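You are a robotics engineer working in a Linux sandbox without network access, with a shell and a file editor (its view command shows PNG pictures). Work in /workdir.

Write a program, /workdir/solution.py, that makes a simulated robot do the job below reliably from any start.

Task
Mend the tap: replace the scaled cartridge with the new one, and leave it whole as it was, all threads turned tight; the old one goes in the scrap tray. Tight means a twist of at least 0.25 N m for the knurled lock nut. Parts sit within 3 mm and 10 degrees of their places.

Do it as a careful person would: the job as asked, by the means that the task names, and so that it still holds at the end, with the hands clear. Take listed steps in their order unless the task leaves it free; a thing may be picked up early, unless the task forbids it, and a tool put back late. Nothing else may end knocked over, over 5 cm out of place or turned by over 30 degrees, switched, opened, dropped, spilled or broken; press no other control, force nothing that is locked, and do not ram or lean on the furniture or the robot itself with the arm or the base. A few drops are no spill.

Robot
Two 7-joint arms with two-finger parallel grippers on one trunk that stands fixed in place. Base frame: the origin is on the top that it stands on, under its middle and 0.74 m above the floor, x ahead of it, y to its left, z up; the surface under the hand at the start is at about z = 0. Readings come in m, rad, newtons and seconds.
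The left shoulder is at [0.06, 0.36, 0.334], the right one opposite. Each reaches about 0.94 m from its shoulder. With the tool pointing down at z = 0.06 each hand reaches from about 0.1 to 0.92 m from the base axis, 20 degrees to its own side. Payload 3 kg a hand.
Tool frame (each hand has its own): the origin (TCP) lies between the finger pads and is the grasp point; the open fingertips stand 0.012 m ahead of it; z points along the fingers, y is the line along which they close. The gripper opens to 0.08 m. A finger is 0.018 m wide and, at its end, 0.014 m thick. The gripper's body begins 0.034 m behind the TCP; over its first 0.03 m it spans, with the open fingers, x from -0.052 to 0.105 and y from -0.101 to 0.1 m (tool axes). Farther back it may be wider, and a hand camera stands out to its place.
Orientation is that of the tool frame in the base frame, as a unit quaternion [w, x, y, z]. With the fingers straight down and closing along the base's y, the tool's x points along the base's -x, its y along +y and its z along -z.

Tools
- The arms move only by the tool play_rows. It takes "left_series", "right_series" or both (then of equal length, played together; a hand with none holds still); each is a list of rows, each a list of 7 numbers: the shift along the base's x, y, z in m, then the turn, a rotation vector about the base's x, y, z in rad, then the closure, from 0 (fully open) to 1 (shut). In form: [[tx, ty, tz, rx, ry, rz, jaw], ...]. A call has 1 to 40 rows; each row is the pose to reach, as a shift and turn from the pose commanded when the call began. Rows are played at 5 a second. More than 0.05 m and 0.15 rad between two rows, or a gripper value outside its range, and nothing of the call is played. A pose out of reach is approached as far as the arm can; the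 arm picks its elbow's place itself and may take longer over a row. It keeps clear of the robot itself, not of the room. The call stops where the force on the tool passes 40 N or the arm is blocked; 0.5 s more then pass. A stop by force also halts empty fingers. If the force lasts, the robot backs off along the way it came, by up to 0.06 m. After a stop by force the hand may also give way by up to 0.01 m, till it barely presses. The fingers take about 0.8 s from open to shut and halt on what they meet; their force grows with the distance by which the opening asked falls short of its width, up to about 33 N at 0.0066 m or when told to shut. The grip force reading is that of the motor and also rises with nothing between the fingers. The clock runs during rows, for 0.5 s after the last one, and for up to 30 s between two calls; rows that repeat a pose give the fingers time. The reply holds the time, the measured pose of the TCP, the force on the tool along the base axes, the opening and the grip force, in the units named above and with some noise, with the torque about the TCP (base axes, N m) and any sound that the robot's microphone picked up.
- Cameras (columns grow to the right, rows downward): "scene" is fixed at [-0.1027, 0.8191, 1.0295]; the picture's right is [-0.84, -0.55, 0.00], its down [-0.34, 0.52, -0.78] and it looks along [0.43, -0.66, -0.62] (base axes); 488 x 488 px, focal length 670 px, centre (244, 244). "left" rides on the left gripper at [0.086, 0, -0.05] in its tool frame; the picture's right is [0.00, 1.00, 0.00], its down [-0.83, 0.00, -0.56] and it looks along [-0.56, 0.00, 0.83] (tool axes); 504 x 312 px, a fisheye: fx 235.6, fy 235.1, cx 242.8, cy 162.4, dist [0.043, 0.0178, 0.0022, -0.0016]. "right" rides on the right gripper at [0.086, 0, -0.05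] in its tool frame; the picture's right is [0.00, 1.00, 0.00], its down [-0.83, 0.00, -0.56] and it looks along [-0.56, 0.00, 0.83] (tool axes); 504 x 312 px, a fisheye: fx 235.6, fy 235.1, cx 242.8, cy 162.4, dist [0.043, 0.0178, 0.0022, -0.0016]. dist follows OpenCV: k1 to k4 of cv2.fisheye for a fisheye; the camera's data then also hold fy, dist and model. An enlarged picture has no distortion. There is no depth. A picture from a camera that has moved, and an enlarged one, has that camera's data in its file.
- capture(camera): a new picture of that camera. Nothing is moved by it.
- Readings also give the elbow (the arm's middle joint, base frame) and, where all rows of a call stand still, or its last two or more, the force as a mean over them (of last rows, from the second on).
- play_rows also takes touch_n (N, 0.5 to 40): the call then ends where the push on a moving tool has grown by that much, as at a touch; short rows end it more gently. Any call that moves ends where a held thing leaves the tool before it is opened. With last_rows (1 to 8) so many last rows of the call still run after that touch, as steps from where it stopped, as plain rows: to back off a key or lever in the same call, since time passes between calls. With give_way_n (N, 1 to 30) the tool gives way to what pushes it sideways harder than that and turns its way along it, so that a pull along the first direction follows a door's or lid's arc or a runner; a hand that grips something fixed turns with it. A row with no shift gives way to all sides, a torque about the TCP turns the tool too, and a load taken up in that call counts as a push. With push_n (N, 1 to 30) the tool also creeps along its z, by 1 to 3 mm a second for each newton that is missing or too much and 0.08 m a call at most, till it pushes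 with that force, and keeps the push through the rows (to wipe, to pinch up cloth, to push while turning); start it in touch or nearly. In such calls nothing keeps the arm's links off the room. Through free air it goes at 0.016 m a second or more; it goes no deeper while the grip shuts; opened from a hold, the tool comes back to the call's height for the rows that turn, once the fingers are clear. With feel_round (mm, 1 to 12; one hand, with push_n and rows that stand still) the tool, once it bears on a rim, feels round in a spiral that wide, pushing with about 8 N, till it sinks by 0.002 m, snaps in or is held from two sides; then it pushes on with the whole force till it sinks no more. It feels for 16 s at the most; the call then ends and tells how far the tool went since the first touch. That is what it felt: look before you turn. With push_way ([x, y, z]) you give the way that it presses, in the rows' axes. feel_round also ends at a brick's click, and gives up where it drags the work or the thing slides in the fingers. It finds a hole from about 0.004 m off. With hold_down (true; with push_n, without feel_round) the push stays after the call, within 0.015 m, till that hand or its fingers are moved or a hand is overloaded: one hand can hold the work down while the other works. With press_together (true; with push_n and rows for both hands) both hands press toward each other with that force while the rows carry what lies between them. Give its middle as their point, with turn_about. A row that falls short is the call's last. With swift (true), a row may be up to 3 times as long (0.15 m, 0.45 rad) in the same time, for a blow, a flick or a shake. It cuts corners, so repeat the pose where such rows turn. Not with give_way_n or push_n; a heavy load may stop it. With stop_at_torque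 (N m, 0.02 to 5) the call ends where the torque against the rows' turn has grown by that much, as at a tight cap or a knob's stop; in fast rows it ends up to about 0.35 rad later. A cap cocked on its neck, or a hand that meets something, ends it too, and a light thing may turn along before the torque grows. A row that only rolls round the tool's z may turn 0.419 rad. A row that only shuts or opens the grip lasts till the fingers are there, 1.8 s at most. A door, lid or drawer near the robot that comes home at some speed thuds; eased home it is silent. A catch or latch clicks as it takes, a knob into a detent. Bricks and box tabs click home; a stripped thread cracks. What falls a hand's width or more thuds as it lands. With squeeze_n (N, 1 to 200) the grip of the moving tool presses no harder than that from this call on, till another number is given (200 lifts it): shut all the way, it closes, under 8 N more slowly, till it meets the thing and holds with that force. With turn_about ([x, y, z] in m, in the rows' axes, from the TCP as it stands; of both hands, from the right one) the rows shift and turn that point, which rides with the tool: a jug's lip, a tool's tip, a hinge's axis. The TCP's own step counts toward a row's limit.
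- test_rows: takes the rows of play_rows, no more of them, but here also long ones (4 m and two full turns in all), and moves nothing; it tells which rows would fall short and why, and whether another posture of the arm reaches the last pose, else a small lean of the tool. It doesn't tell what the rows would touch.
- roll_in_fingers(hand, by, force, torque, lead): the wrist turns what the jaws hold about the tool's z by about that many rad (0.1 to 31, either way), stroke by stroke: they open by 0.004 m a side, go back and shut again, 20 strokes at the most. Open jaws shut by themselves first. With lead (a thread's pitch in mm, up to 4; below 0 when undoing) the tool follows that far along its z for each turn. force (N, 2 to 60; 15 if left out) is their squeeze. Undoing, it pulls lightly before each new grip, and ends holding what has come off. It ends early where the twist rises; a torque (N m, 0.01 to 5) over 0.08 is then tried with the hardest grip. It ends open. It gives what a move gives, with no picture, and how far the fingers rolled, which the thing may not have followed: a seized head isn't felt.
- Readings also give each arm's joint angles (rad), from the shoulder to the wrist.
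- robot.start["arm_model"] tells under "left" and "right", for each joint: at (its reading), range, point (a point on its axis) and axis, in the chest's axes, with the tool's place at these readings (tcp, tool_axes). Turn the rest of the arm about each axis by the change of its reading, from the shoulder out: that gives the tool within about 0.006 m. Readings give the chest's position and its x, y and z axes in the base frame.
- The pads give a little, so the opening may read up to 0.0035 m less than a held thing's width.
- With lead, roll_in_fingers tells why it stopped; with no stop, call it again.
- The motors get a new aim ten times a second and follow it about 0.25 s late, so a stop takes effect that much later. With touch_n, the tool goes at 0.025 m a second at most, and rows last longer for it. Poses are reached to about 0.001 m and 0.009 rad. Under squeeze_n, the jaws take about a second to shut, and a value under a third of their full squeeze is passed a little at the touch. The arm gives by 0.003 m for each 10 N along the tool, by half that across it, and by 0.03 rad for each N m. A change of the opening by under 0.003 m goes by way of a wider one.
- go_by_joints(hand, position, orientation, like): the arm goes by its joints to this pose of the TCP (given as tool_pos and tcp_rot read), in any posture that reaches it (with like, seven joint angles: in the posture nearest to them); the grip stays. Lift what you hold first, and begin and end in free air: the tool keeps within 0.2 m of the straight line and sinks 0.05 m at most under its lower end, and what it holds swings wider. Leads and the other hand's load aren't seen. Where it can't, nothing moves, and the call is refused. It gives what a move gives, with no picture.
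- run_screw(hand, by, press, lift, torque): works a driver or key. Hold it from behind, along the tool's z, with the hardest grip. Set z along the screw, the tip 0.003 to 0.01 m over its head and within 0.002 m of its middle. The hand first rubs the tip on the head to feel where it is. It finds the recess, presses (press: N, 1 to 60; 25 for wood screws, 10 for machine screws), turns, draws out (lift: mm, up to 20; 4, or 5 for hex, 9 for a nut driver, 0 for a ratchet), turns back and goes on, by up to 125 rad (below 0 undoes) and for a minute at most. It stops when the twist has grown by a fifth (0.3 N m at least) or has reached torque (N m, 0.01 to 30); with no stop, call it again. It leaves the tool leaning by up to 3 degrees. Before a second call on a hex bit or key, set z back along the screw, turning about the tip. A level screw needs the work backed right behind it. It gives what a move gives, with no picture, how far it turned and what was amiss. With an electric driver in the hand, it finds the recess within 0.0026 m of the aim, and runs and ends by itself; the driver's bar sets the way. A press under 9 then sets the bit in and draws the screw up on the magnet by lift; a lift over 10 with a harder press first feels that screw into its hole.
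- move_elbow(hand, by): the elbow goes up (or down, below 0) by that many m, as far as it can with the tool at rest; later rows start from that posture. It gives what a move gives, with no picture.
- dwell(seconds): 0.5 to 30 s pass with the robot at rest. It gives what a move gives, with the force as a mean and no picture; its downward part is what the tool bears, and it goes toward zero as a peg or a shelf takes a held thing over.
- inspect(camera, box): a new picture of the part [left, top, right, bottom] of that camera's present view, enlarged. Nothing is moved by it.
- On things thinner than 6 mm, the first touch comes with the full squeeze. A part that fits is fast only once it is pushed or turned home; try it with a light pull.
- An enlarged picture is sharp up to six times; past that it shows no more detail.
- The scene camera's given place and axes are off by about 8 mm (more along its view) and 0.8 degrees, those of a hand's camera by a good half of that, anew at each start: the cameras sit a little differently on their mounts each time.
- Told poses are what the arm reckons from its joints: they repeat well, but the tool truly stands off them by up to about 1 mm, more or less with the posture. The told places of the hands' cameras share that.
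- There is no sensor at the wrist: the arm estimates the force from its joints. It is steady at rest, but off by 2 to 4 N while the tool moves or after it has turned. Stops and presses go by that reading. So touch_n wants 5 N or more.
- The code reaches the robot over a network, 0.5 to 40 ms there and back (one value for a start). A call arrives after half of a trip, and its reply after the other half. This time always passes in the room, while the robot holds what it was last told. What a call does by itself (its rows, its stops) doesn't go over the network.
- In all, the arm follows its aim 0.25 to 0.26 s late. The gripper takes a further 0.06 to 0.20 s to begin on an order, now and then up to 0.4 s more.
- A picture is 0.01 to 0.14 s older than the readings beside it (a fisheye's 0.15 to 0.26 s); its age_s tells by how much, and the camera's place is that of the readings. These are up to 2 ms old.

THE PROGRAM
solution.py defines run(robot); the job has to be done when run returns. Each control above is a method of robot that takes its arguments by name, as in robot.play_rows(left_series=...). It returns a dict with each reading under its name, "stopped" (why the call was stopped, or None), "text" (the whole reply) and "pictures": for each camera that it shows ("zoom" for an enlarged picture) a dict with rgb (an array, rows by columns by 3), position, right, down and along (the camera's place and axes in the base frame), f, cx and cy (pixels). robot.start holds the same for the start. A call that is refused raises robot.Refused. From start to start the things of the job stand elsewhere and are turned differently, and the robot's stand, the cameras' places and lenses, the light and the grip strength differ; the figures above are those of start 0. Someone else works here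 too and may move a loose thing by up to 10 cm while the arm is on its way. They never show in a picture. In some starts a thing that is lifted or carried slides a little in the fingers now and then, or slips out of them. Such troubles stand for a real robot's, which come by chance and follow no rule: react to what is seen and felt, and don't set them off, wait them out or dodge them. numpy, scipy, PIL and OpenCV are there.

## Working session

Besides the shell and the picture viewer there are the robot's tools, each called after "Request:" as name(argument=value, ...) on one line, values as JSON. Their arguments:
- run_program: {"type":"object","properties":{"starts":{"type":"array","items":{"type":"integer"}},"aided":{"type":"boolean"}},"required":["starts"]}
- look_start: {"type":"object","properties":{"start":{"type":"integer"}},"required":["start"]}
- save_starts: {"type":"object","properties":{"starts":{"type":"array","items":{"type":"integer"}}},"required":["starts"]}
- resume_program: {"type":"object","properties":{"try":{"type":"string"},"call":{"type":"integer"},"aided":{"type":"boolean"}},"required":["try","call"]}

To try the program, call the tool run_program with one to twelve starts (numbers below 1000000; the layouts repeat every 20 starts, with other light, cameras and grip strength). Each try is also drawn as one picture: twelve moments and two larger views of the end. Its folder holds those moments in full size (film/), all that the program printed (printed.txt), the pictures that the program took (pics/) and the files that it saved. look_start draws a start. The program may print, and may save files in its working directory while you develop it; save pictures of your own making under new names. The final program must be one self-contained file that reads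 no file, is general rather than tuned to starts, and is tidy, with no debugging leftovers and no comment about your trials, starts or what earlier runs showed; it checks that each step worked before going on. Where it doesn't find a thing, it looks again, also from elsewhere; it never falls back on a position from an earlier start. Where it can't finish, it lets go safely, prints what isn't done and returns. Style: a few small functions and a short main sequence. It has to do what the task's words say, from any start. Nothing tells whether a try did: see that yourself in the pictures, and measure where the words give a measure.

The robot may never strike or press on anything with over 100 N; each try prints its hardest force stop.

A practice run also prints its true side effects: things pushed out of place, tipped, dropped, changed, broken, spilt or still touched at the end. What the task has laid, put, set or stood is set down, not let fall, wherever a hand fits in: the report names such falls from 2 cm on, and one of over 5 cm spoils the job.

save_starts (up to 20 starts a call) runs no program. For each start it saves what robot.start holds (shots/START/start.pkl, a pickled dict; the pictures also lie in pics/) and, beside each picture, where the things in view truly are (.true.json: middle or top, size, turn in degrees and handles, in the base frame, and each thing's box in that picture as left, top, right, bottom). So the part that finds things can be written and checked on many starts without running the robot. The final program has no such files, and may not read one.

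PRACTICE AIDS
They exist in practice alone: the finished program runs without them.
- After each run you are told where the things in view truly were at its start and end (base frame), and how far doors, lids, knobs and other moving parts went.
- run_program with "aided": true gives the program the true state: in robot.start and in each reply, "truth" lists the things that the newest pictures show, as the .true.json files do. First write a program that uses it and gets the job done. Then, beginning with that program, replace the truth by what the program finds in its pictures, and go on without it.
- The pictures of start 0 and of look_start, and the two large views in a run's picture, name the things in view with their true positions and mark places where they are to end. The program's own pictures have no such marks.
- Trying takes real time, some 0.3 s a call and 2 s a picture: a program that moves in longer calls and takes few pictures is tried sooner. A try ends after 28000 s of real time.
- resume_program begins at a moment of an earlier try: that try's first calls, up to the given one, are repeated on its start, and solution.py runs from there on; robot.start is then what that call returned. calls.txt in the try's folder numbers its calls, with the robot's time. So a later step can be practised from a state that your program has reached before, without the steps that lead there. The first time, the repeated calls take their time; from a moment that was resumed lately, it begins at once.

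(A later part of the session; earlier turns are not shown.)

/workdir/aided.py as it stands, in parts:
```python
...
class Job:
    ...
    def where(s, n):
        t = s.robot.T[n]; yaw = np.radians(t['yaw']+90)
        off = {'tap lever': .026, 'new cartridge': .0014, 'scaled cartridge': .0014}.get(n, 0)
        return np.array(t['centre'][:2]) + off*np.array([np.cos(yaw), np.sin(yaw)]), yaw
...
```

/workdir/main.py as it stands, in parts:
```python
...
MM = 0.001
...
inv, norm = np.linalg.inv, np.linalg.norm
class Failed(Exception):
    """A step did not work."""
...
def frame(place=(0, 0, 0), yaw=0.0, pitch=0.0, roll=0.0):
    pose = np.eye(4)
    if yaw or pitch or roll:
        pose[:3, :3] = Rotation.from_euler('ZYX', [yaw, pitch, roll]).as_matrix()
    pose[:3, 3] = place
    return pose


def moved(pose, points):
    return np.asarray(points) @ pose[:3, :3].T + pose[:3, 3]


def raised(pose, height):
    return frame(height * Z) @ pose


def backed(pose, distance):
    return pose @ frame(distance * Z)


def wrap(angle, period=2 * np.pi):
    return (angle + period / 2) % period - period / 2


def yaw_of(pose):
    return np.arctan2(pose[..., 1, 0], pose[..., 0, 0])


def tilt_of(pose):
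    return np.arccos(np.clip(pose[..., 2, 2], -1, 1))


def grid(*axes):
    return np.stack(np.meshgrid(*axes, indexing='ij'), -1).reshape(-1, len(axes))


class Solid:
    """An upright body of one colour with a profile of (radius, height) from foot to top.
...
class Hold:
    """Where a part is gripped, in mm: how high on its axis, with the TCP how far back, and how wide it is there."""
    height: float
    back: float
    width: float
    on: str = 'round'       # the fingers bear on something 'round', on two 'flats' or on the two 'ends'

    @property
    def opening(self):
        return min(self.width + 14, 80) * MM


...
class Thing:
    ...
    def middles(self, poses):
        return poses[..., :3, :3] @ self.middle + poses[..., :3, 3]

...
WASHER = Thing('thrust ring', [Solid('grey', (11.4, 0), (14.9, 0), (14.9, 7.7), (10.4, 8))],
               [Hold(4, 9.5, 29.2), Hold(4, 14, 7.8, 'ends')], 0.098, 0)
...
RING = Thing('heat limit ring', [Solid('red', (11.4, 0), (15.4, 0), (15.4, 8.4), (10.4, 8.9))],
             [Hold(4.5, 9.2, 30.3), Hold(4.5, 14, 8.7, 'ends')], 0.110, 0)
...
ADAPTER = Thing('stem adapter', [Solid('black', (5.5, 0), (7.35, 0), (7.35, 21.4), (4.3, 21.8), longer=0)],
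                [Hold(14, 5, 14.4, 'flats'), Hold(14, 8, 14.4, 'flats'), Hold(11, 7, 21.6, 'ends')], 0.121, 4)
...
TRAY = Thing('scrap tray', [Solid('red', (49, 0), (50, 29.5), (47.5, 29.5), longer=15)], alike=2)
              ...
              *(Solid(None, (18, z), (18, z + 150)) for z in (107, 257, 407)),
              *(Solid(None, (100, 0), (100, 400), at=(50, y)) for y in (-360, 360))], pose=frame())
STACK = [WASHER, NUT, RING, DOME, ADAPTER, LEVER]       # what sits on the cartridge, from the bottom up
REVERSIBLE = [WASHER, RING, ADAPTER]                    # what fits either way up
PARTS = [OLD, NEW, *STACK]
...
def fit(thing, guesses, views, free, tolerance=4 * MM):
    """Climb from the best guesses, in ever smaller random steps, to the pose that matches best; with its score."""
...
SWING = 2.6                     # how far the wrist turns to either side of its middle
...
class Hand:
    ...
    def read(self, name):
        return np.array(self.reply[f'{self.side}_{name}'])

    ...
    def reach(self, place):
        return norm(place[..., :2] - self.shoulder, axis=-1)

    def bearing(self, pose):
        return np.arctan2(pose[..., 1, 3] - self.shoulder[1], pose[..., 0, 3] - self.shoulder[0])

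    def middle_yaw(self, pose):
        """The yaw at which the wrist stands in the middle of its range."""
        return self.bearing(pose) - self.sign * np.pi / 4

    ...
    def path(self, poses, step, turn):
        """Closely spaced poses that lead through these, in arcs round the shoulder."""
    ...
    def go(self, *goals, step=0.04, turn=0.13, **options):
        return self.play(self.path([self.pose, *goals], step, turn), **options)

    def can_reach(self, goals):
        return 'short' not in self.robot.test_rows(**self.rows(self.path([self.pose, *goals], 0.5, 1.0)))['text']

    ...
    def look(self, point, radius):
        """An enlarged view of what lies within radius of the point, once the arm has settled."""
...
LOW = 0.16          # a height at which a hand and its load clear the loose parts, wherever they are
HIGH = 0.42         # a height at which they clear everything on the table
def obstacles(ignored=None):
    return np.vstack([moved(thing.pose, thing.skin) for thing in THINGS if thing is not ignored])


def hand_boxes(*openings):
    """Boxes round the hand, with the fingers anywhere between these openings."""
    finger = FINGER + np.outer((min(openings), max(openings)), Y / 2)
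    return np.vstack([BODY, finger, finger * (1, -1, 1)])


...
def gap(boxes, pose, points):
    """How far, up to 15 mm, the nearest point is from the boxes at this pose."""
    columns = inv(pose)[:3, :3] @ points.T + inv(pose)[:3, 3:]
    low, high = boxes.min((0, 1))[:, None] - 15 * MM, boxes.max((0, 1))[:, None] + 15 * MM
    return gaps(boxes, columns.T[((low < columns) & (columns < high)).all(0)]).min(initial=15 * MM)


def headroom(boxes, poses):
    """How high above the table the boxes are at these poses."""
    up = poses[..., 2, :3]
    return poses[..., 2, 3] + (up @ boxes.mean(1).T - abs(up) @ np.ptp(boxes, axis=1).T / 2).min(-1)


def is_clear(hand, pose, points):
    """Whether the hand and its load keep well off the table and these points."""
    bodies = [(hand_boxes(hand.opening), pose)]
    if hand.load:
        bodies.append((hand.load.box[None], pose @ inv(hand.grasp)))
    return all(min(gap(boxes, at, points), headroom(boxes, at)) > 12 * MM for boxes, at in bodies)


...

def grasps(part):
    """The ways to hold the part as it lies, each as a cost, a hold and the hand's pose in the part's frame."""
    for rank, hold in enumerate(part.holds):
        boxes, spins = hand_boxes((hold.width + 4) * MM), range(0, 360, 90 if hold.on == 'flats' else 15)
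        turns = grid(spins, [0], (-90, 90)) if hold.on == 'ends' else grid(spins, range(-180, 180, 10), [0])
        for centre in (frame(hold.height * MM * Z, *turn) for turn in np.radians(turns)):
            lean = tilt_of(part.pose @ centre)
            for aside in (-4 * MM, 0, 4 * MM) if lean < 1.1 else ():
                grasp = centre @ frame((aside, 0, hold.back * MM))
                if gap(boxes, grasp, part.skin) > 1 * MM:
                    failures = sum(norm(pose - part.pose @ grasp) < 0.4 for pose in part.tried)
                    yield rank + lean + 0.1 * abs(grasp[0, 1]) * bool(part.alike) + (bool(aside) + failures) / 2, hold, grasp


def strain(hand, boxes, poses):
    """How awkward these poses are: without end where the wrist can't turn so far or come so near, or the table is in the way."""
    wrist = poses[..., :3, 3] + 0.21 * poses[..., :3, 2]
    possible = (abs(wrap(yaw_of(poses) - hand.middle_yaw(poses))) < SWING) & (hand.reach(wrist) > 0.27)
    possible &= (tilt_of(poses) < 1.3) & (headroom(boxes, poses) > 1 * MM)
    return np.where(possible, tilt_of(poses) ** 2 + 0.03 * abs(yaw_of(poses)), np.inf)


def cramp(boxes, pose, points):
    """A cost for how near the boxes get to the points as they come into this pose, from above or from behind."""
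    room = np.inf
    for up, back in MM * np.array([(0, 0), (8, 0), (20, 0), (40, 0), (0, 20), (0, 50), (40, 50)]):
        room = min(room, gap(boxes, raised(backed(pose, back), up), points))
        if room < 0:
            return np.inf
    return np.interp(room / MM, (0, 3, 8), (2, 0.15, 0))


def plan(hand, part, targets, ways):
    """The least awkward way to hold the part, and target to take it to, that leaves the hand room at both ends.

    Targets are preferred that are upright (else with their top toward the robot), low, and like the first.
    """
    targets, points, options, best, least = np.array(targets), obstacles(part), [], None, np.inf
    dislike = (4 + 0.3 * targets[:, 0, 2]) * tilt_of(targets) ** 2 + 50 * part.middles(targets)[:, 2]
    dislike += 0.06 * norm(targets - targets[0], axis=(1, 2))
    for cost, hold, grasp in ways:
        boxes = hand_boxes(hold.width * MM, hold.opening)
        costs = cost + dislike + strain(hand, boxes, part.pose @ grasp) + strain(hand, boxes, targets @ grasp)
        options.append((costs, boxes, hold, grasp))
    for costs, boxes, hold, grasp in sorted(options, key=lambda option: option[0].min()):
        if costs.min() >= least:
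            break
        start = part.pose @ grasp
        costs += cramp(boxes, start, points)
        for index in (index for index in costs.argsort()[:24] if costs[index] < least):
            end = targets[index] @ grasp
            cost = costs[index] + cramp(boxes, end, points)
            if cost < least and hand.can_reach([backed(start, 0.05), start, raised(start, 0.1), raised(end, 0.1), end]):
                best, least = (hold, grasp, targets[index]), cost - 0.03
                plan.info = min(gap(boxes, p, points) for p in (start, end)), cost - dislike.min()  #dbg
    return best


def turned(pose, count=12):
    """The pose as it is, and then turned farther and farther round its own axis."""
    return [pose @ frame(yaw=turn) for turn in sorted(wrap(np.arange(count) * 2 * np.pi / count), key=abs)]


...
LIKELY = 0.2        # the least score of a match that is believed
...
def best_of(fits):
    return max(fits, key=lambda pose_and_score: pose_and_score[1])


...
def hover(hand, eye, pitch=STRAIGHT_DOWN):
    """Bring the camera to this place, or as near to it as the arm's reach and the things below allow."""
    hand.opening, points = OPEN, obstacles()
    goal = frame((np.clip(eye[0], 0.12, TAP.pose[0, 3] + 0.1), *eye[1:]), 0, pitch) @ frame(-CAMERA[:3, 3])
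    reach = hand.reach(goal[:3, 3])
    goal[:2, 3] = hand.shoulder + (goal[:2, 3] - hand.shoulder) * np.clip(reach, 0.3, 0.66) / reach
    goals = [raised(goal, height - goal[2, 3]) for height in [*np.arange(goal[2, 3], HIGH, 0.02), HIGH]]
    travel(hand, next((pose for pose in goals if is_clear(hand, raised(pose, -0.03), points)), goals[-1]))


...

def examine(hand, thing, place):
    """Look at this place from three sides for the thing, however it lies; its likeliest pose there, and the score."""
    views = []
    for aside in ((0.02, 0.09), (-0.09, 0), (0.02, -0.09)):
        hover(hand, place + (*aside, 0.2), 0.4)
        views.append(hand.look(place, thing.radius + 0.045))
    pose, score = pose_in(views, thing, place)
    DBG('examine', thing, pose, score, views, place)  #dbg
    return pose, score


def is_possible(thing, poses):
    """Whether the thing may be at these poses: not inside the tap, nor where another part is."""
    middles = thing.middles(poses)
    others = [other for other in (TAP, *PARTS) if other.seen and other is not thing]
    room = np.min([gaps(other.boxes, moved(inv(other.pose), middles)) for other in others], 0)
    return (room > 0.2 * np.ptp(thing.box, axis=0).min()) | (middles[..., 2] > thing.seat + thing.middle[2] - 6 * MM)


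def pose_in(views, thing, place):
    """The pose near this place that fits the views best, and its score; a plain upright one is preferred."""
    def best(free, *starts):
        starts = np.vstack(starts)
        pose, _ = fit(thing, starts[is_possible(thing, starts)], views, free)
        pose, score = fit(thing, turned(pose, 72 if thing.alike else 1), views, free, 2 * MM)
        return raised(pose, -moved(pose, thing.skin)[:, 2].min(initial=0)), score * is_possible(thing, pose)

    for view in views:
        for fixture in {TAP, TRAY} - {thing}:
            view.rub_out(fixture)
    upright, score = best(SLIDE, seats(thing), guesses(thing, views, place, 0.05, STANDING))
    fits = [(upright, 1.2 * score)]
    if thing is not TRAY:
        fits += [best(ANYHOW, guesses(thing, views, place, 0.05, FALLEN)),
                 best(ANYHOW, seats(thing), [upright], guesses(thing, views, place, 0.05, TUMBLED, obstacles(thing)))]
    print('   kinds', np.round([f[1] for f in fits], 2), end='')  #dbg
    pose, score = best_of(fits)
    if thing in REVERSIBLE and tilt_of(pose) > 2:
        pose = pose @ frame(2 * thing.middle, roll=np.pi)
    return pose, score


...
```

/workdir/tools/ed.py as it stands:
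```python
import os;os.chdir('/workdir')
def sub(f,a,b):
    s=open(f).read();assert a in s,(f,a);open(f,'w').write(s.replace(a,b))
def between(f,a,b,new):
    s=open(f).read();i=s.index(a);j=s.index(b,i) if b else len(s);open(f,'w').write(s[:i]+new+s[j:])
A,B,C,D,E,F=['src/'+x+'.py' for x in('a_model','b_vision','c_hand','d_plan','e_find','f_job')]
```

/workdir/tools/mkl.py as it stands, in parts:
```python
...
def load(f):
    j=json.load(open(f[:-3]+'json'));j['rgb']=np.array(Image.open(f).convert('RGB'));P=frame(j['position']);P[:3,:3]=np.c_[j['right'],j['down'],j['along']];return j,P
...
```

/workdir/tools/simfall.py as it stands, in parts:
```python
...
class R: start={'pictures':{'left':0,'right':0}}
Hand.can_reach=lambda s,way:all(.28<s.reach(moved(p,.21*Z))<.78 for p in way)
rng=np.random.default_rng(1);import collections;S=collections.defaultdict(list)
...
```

View /tmp/m.png

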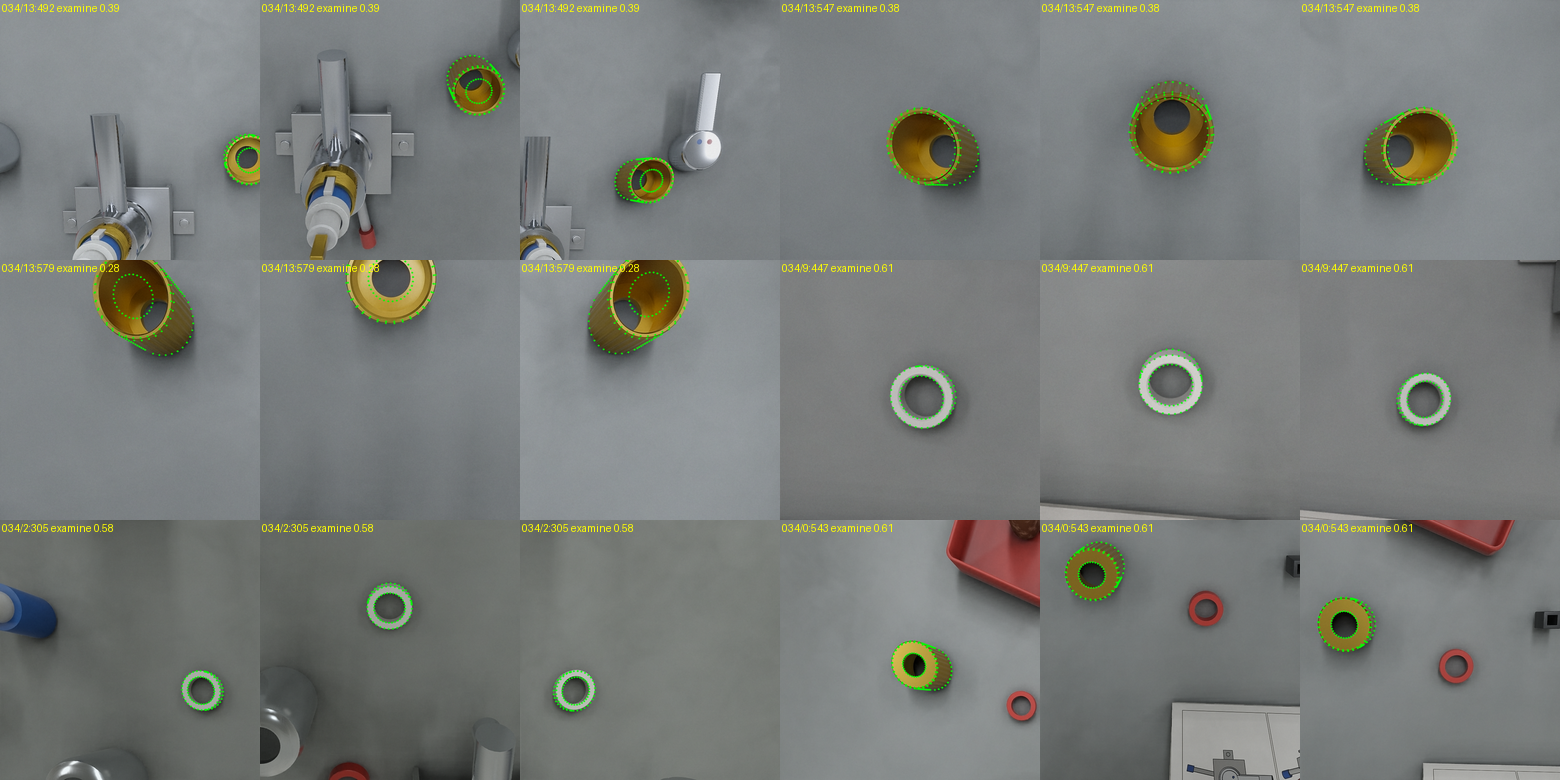

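```bash
cd /workdir && cp -r src /tmp/src_034 && python - <<'E'
import sys;sys.path.insert(0,'tools')
from ed import *
sub(A,"*(Solid(None, (100, 0), (100, 400), at=(50, y)) for y in (-360, 360))], pose=frame())",
"""*(Solid(None, (r, z), (r, z + 240), at=(60, y)) for r, z in ((100, 0), (140, 250)) for y in (-360, 360))],
             pose=frame())""")
sub(A,'''def wrap(''','''def count_like(pose, others):
    return sum(norm((pose - other) * (1, 1, 1, 10)) < 0.4 for other in others)


def wrap(''')
sub(A,'''    @property
    def place(self):''','''    def flipped(self, pose):
        return pose @ frame(2 * self.middle * Z, roll=np.pi)

    @property
    def place(self):''')
sub(D,"failures = sum(norm(pose - part.pose @ grasp) < 0.4 for pose in part.tried)\n                    yield rank + lean + 0.1 * abs(grasp[0, 1]) * bool(part.alike) + (bool(aside) + failures) / 2, hold, grasp",
"""cost = rank + lean + aside ** 2 / 32 + 0.1 * abs(grasp[0, 1]) * bool(part.alike)
                    yield cost + count_like(part.pose @ grasp, part.tried) / 2, hold, grasp""")
sub(D,"(-4 * MM, 0, 4 * MM) if lean","(-7, -4, 0, 4, 7) if lean")
sub(D,"frame((aside, 0, hold.back * MM))","frame((aside * MM, 0, hold.back * MM))")
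sub(C,'''    def bearing(self''','''    def stretch(self, poses):
        """How far the wrist is from the shoulder."""
        flange = poses[..., :3, 3] + 0.207 * poses[..., :3, 2] - (*self.shoulder, 0.334)
        return np.hypot(np.vecdot(flange, poses[..., :3, 2]), norm(np.cross(flange, poses[..., :3, 2]), axis=-1) - 0.088)

    def bearing(self''')
between(D,'def strain','def cramp','''def strain(hand, boxes, poses):
    """How awkward these poses are: infinitely so where the arm's joints or the table don't allow them."""
    possible = (abs(wrap(yaw_of(poses) - hand.middle_yaw(poses))) < SWING) & (abs(hand.stretch(poses) - 0.445) < 0.25)
    possible &= (tilt_of(poses) < 1.3) & (headroom(boxes, poses) > 1 * MM)
    return np.where(possible, tilt_of(poses) ** 2 + 0.03 * abs(yaw_of(poses)), np.inf)


''')
between(D,'def plan','def turned','''def ranked(hand, part, targets, ways):
    """These ways to hold the part, the most promising first, each with its cost for each of the targets.

    Targets are preferred that are upright (else with their top toward the robot), low, and like the first.
    """
    dislike = (4 + 0.3 * targets[:, 0, 2]) * tilt_of(targets) ** 2 + 50 * part.middles(targets)[:, 2]
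    dislike += 0.06 * norm(targets - targets[0], axis=(1, 2))
    dislike -= dislike.min()  #dbg
    options = []
    for cost, hold, grasp in ways:
        boxes = hand_boxes(hold.width * MM, hold.opening)
        cost += strain(hand, boxes, part.pose @ grasp)
        if cost < np.inf:
            options.append((cost + dislike + strain(hand, boxes, targets @ grasp), boxes, hold, grasp))
    return sorted(options, key=lambda option: option[0].min())


def plan(hand, part, targets, ways):
    """The least awkward way to hold the part, and target to take it to, that leaves the hand room at both ends."""
    def allowed(*goals):
        if len(refused) > 30 or count_like(goals[-1], refused):
            return False
        if not (possible := hand.can_reach(goals)):
            refused.append(goals[-1])
        return possible

    points, refused, best, least = obstacles(part), [], None, np.inf
    for costs, boxes, hold, grasp in ranked(hand, part, np.array(targets), ways):
        if costs.min() >= least:
            break
        start = part.pose @ grasp
        costs += cramp(boxes, start, points)
        way_in = raised(backed(start, 0.05), 0.05), start
        for index in (index for index in costs.argsort()[:24] if costs[index] < least):
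            end = targets[index] @ grasp
            cost = costs[index] + cramp(boxes, end, points)
            if cost < least and allowed(*way_in) and allowed(*way_in, raised(start, 0.1), raised(end, 0.1), end):
                best, least = (hold, grasp, targets[index]), cost - 0.03
                plan.info = min(gap(boxes, p, points) for p in (start, end)), cost  #dbg
    return best


''')
between(D,'def is_clear','def grasps','''def intrusion(hand, pose, points):
    """How far the table and these points reach into a margin round the hand and its load."""
    bodies = [(hand_boxes(hand.opening), pose)]
    if hand.load:
        bodies.append((hand.load.box[None], pose @ inv(hand.grasp)))
    return max(0, 12 * MM - min(min(gap(boxes, at, points), headroom(boxes, at)) for boxes, at in bodies))


def routes(hand, goal):
    """Ways up and across to above the goal, from low to high: turning on the way, or else only half way along."""
    ends = hand.pose, goal
    lowest = min(LOW, max(pose[2, 3] for pose in ends))
    for height in [*np.arange(lowest, HIGH, 0.02), HIGH]:
        corners = [raised(pose, max(height - pose[2, 3], 0)) for pose in ends]
        yield corners
        half = (corners[1] - corners[0])[:3, 3] / 2
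        if hand.reach(corners[0][:3, 3] + half) > 0.33:
            yield corners[0], frame(half) @ corners[0], frame(-half) @ corners[1], corners[1]


def travel(hand, goal):
    """Go to the goal by the first clear route, or else by the least obstructed one."""
    points, best, least = obstacles(hand.load), None, np.inf
    for route in routes(hand, goal):
        cost = norm([intrusion(hand, pose, points) for pose in hand.path(route, 0.02, 0.2)], 4)
        if cost < least:
            best, least = route, cost - 1 * MM
        if least < 0:
            break
    if not hand.go(*best, goal, step=0.025 if hand.load else 0.04):
        raise Failed(hand.reply['stopped'])


''')
sub(E,"travel(hand, next((pose for pose in goals if is_clear(hand, raised(pose, -0.03), points)), goals[-1]))",
"travel(hand, min(goals, key=lambda pose: intrusion(hand, pose, points) + intrusion(hand, raised(pose, -0.03), points)))")
sub(E,"    goals = [raised(goal, height - goal[2, 3]) for height in [*np.arange(goal[2, 3], HIGH, 0.02), HIGH]]\n",
"    shifts = grid([0], hand.sign * np.arange(0, 0.11, 0.05), np.arange(0, max(HIGH - goal[2, 3], 0) + 0.02, 0.02))\n    goals = [frame(shift) @ goal for shift in shifts]\n")
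sub(E,"pose, score = fit(thing, turned(pose, 72 if thing.alike else 1), views, free, 2 * MM)",
"pose, score = best_of(fit(thing, turned(way_up, 72 if thing.alike else 1), views, free, 2 * MM)\n                              for way_up in (pose, thing.flipped(pose))[:1 if thing in REVERSIBLE else 2])")
sub(E,"pose = pose @ frame(2 * thing.middle, roll=np.pi)","pose = thing.flipped(pose)")
sub(A,"REVERSIBLE = [WASHER, RING, ADAPTER]                    # what fits either way up","REVERSIBLE = [WASHER, RING, ADAPTER, TRAY]              # what has the same edges either way up")
between(E,'def examine','def is_possible','''def examine(hand, thing, place):
    """Look at this place from three sides for the thing, however it lies; its likeliest pose there, and the score."""
    for _ in range(2):
        views = []
        for aside in ((0.02, 0.09), (-0.09, 0), (0.02, -0.09)):
            hover(hand, place + (*aside, 0.2), 0.4)
            views.append(hand.look(place, thing.radius + 0.045))
        pose, score = pose_in(views, thing, place)
        DBG('examine', thing, pose, score, views, place)  #dbg
        off_centre, place = norm(thing.middles(pose) - place), thing.middles(pose)
        if score < LIKELY or off_centre < 0.04:
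            break
    return pose, score


''')
for f in ('tools/sim.py','tools/simfall.py'):
    s=open(f).read();s=s.replace("all(.28<s.reach(moved(p,.21*Z))<.78 for p in way)","True");open(f,'w').write(s)
E
cat src/*.py > main.py; cat tools/pin.py; for d in runs/027_* runs/034_*; do grep 'confirm tap lever' $d/log.txt | tail -1 | cut -c1-120; done
```

```text
"pose_in on saved examine views: pin.py run regex"
import sys;sys.path.insert(0,'/workdir/tools')
from ft import *
ims=[];lab=[];R={}
for d in fits(sys.argv[1],sys.argv[2]):
    if d['tag']!='examine':continue
    t=d['t'];P,sc=pose_in(d['V'],t,d['place']);q=d['q'];R[d['id']]=P
    print(' ',d['id'],t.name[:9],'%.2f'%sc,(moved(P,t.middle)-q['centre'])*1000,'tilt %.0f/%d'%(np.degrees(tilt_of(P)),q['tilt']))
    v=d['V'][1];u=np.clip(v.pixels(np.array(q['centre'])),150,354).astype(int);ims.append(draw(v,t,P)[u[1]-150:u[1]+150,u[0]-150:u[0]+150].copy());lab.append(d['id']+' %.2f'%sc)
sheet(ims,lab,cols=6,size=260);pickle.dump(R,open('/tmp/pin_%s.pkl'%re.sub(r'\W','',sys.argv[2]),'wb'))
  605 confirm tap lever 0.37 shift [-0.7 -0.5  0. ] yaw -0.2 tilt 0.0 | err [-0.8 -0.4  1.7] yaw 1 tilt 4
  655 confirm tap lever 0.35 shift [-0.6  0.5  0. ] yaw -0.3 tilt 0.0 | err [-0.9 -0.2  0.7] yaw -0 tilt 3
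  614 confirm tap lever 0.40 shift [0.4 0.2 0. ] yaw 0.8 tilt 0.0 | err [-0.9 -0.5 -0.3] yaw 1 tilt 1
  638 confirm tap lever 0.36 shift [-1.2  0.9  0. ] yaw 0.1 tilt 0.0 | err [-0.2 -0.2  1.7] yaw 0 tilt 4
  645 confirm tap lever 0.31 shift [-1.  -0.2  0. ] yaw 0.3 tilt 0.0 | err [-0.9 -0.2  1.7] yaw 0 tilt 4
  641 confirm tap lever 0.44 shift [-0.5  0.8  0. ] yaw 0.1 tilt 0.0 | err [-0.6  0.6  0.7] yaw 0 tilt 1
  947 confirm tap lever 0.36 shift [-0.4  0.2  0. ] yaw 0.3 tilt 0.0 | err [-0.6  0.3  0.7] yaw 0 tilt 3
  678 confirm tap lever 0.42 shift [ 0.3 -0.2  0. ] yaw 0.5 tilt 0.0 | err [-0.5 -0.2 -0.3] yaw 0 tilt 1
  882 confirm tap lever 0.41 shift [-1.3 -0.2  0. ] yaw -0.2 tilt 0.0 | err [-0.2 -0.3  1.7] yaw -0 tilt 4
  7769 confirm tap lever 0.33 shift [-0.9 -0.3  0. ] yaw 0.2 tilt 0.0 | err [-1.2 -0.7  0.3] yaw 0 tilt 0
  570 confirm tap lever 0.32 shift [-0.4 -1.1  0. ] yaw 0.1 tilt 0.0 | err [-0.3  0.4  0.3] yaw 1 tilt 0
  1043 confirm tap lever 0.33 shift [-1.4 -0.1  0. ] yaw -0.9 tilt 0.0 | err [-0.7 -0.2  1.7] yaw -1 tilt 5
  963 confirm tap lever 0.45 shift [ 0.6 -0.5  0. ] yaw -0.3 tilt 0.0 | err [0.7 0.1 0.3] yaw -0 tilt 0
  782 confirm tap lever 0.39 shift [0.  0.8 0. ] yaw 0.8 tilt 0.0 | err [0.  0.5 0.7] yaw 1 tilt 2
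```

```bash
cd /workdir; (python tools/simfall.py 0 2 4 6 9 11 12 15 16 19 > /tmp/a.txt 2>&1 & sleep 2; python tools/sim.py > /tmp/b.txt 2>&1; wait); grep -v 'ring., 2\|ter., 2' /tmp/a.txt; cut -c1-220 /tmp/b.txt
```

```text
('new cartridge', 1) u1 t1 t2 st3 t1 st2 t1 t1 t1 t1 st2 t1 st3 u1 st2 t1 st2 st2 st3 st3
('thrust ring', 1) t0 t0 t0 st1 t0 st1 t0 t0 t0 t0 t0 t0 t0 t0 t1 t0 t0 t0 t0 t0
('knurled lock nut', 1) u1 t1 u1 t1 t1 u1 t1 su1 seu2 t1 u1 t1 t1 t1 u1 t1 u1 u1 t1 t1
('knurled lock nut', 2) st2 su2 st3 su2 su3 su4 su2 su2 su2 su3
('heat limit ring', 1) t0 t0 t1 t0 t0 set1 t0 t0 t0 set1 t0 t0 t0 t1 t0 t0 t0 t0 t1 t1
('dome cover', 1) u1 su2 t1 t1 st2 t1 t1 t1 u1 t1 u1 t1 t1 t1 seu2 u1 u1 u1 t1 u1
('dome cover', 2) sst3 st2 st2 su2 su2 su2 su2 su2 su3 su2
('stem adapter', 1) t0 t0 st0 t0 t0 t0 t0 t0 st0 st0 st0 st0 ssss1 t0 t0 st0 t0 t0 t0 t0
('tap lever', 1) t1 t1 t1 t1 t1 t1 t1 t1 t1 t1 t1 t1 t1 t1 t1 t1 t1 t1 t1 t1
('tap lever', 2) st3 st3 st2 st2 st2 su3 st2 st3 st3 st4
0 left 21s [] . . . . . . . -46>0 . . . . . .
1 right 18s [] . . . . . . . -45>0 . . . . . .
2 left 15s [] . . . . . . . -33>0 . . . . . .
3 right 16s [] . . . . . . . 105>0 . . . . . .
4 right 16s [] . . . . . . . 17>90 . . . . . .
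5 right 19s [] . . . . . . . 55>0 . . . . . .
6 right 19s ['new ca h47 lean 20 aside 0 room 2.5'] . . . . . . . 66>0 . . . . . .
7 right 16s [] . . . . . . . 107>180 . . . . . .
8 right 15s [] . . . . . . . 110>180 . . . . . .
9 right 15s [] . . . . . . . -118>0 . . . . . .
11 right 19s [] . . . . . . . 6. . . . . . .
12 right 19s ['new ca h69 lean 10 aside 0 room 3.1'] . . . . . . . 33>0 . . . . . .
14 right 18s [] . . . . . . . 97>180 . . . . . .
15 left 21s ['new ca h65 lean 0 aside -4 room 2.2'] . . . . . . 0>-30 -107>180 . . . . . .
16 right 18s [] . . . . . . . 5. . . . . . .
18 right 22s [] . . . . . . . 112>180 . . . . . .
19 right 23s [] . . . . . . . 123>180 . . . . . .
```

View /tmp/m.png

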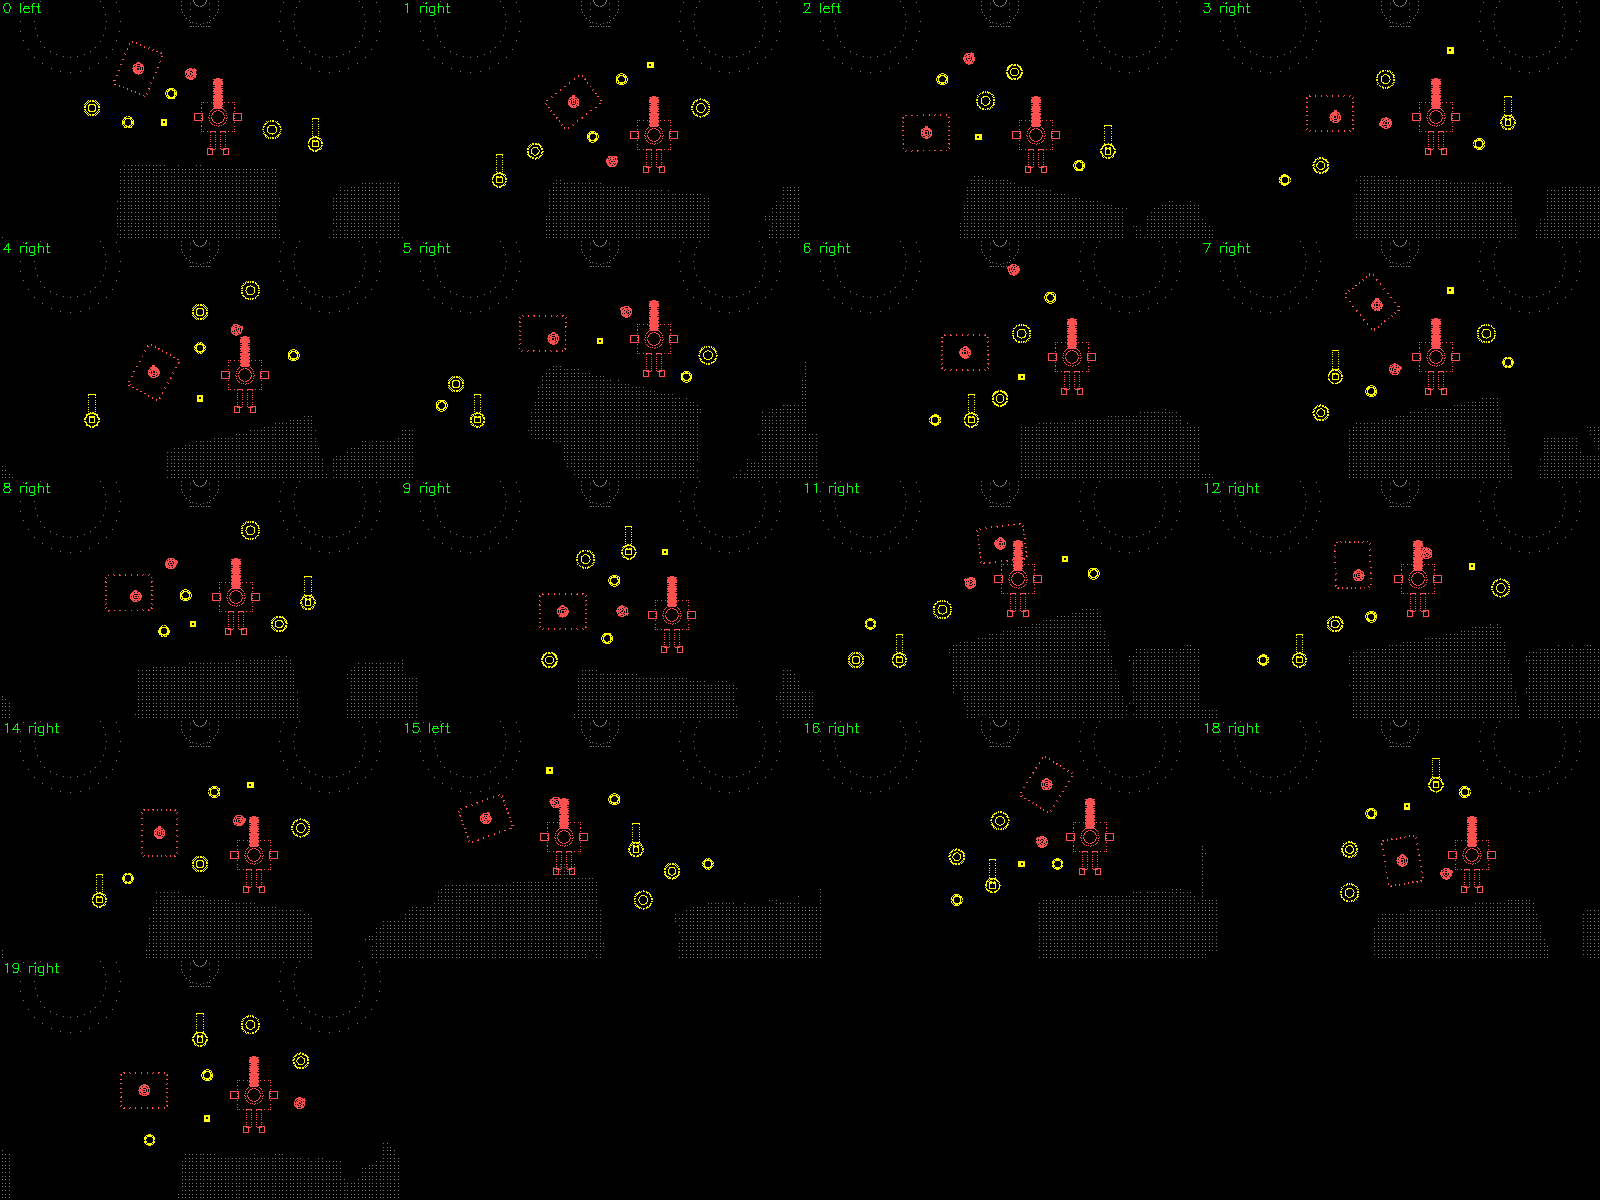

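```bash
cd /workdir && ls tools && wc -l src/*.py
```

```text
__pycache__
cal0.py
dev.sh
dl.sh
drops.py
ed.py
final.sh
ft.py
layouts.pkl
lg.sh
meas.py
mkl.py
mont.py
pin.py
res.py
shots.py
show.py
sim.py
simfall.py
sol_drops.py
vt.py
  200 src/a_model.py
  180 src/b_vision.py
  119 src/c_hand.py
  198 src/d_plan.py
  189 src/e_find.py
  257 src/f_job.py
 1143 total
```

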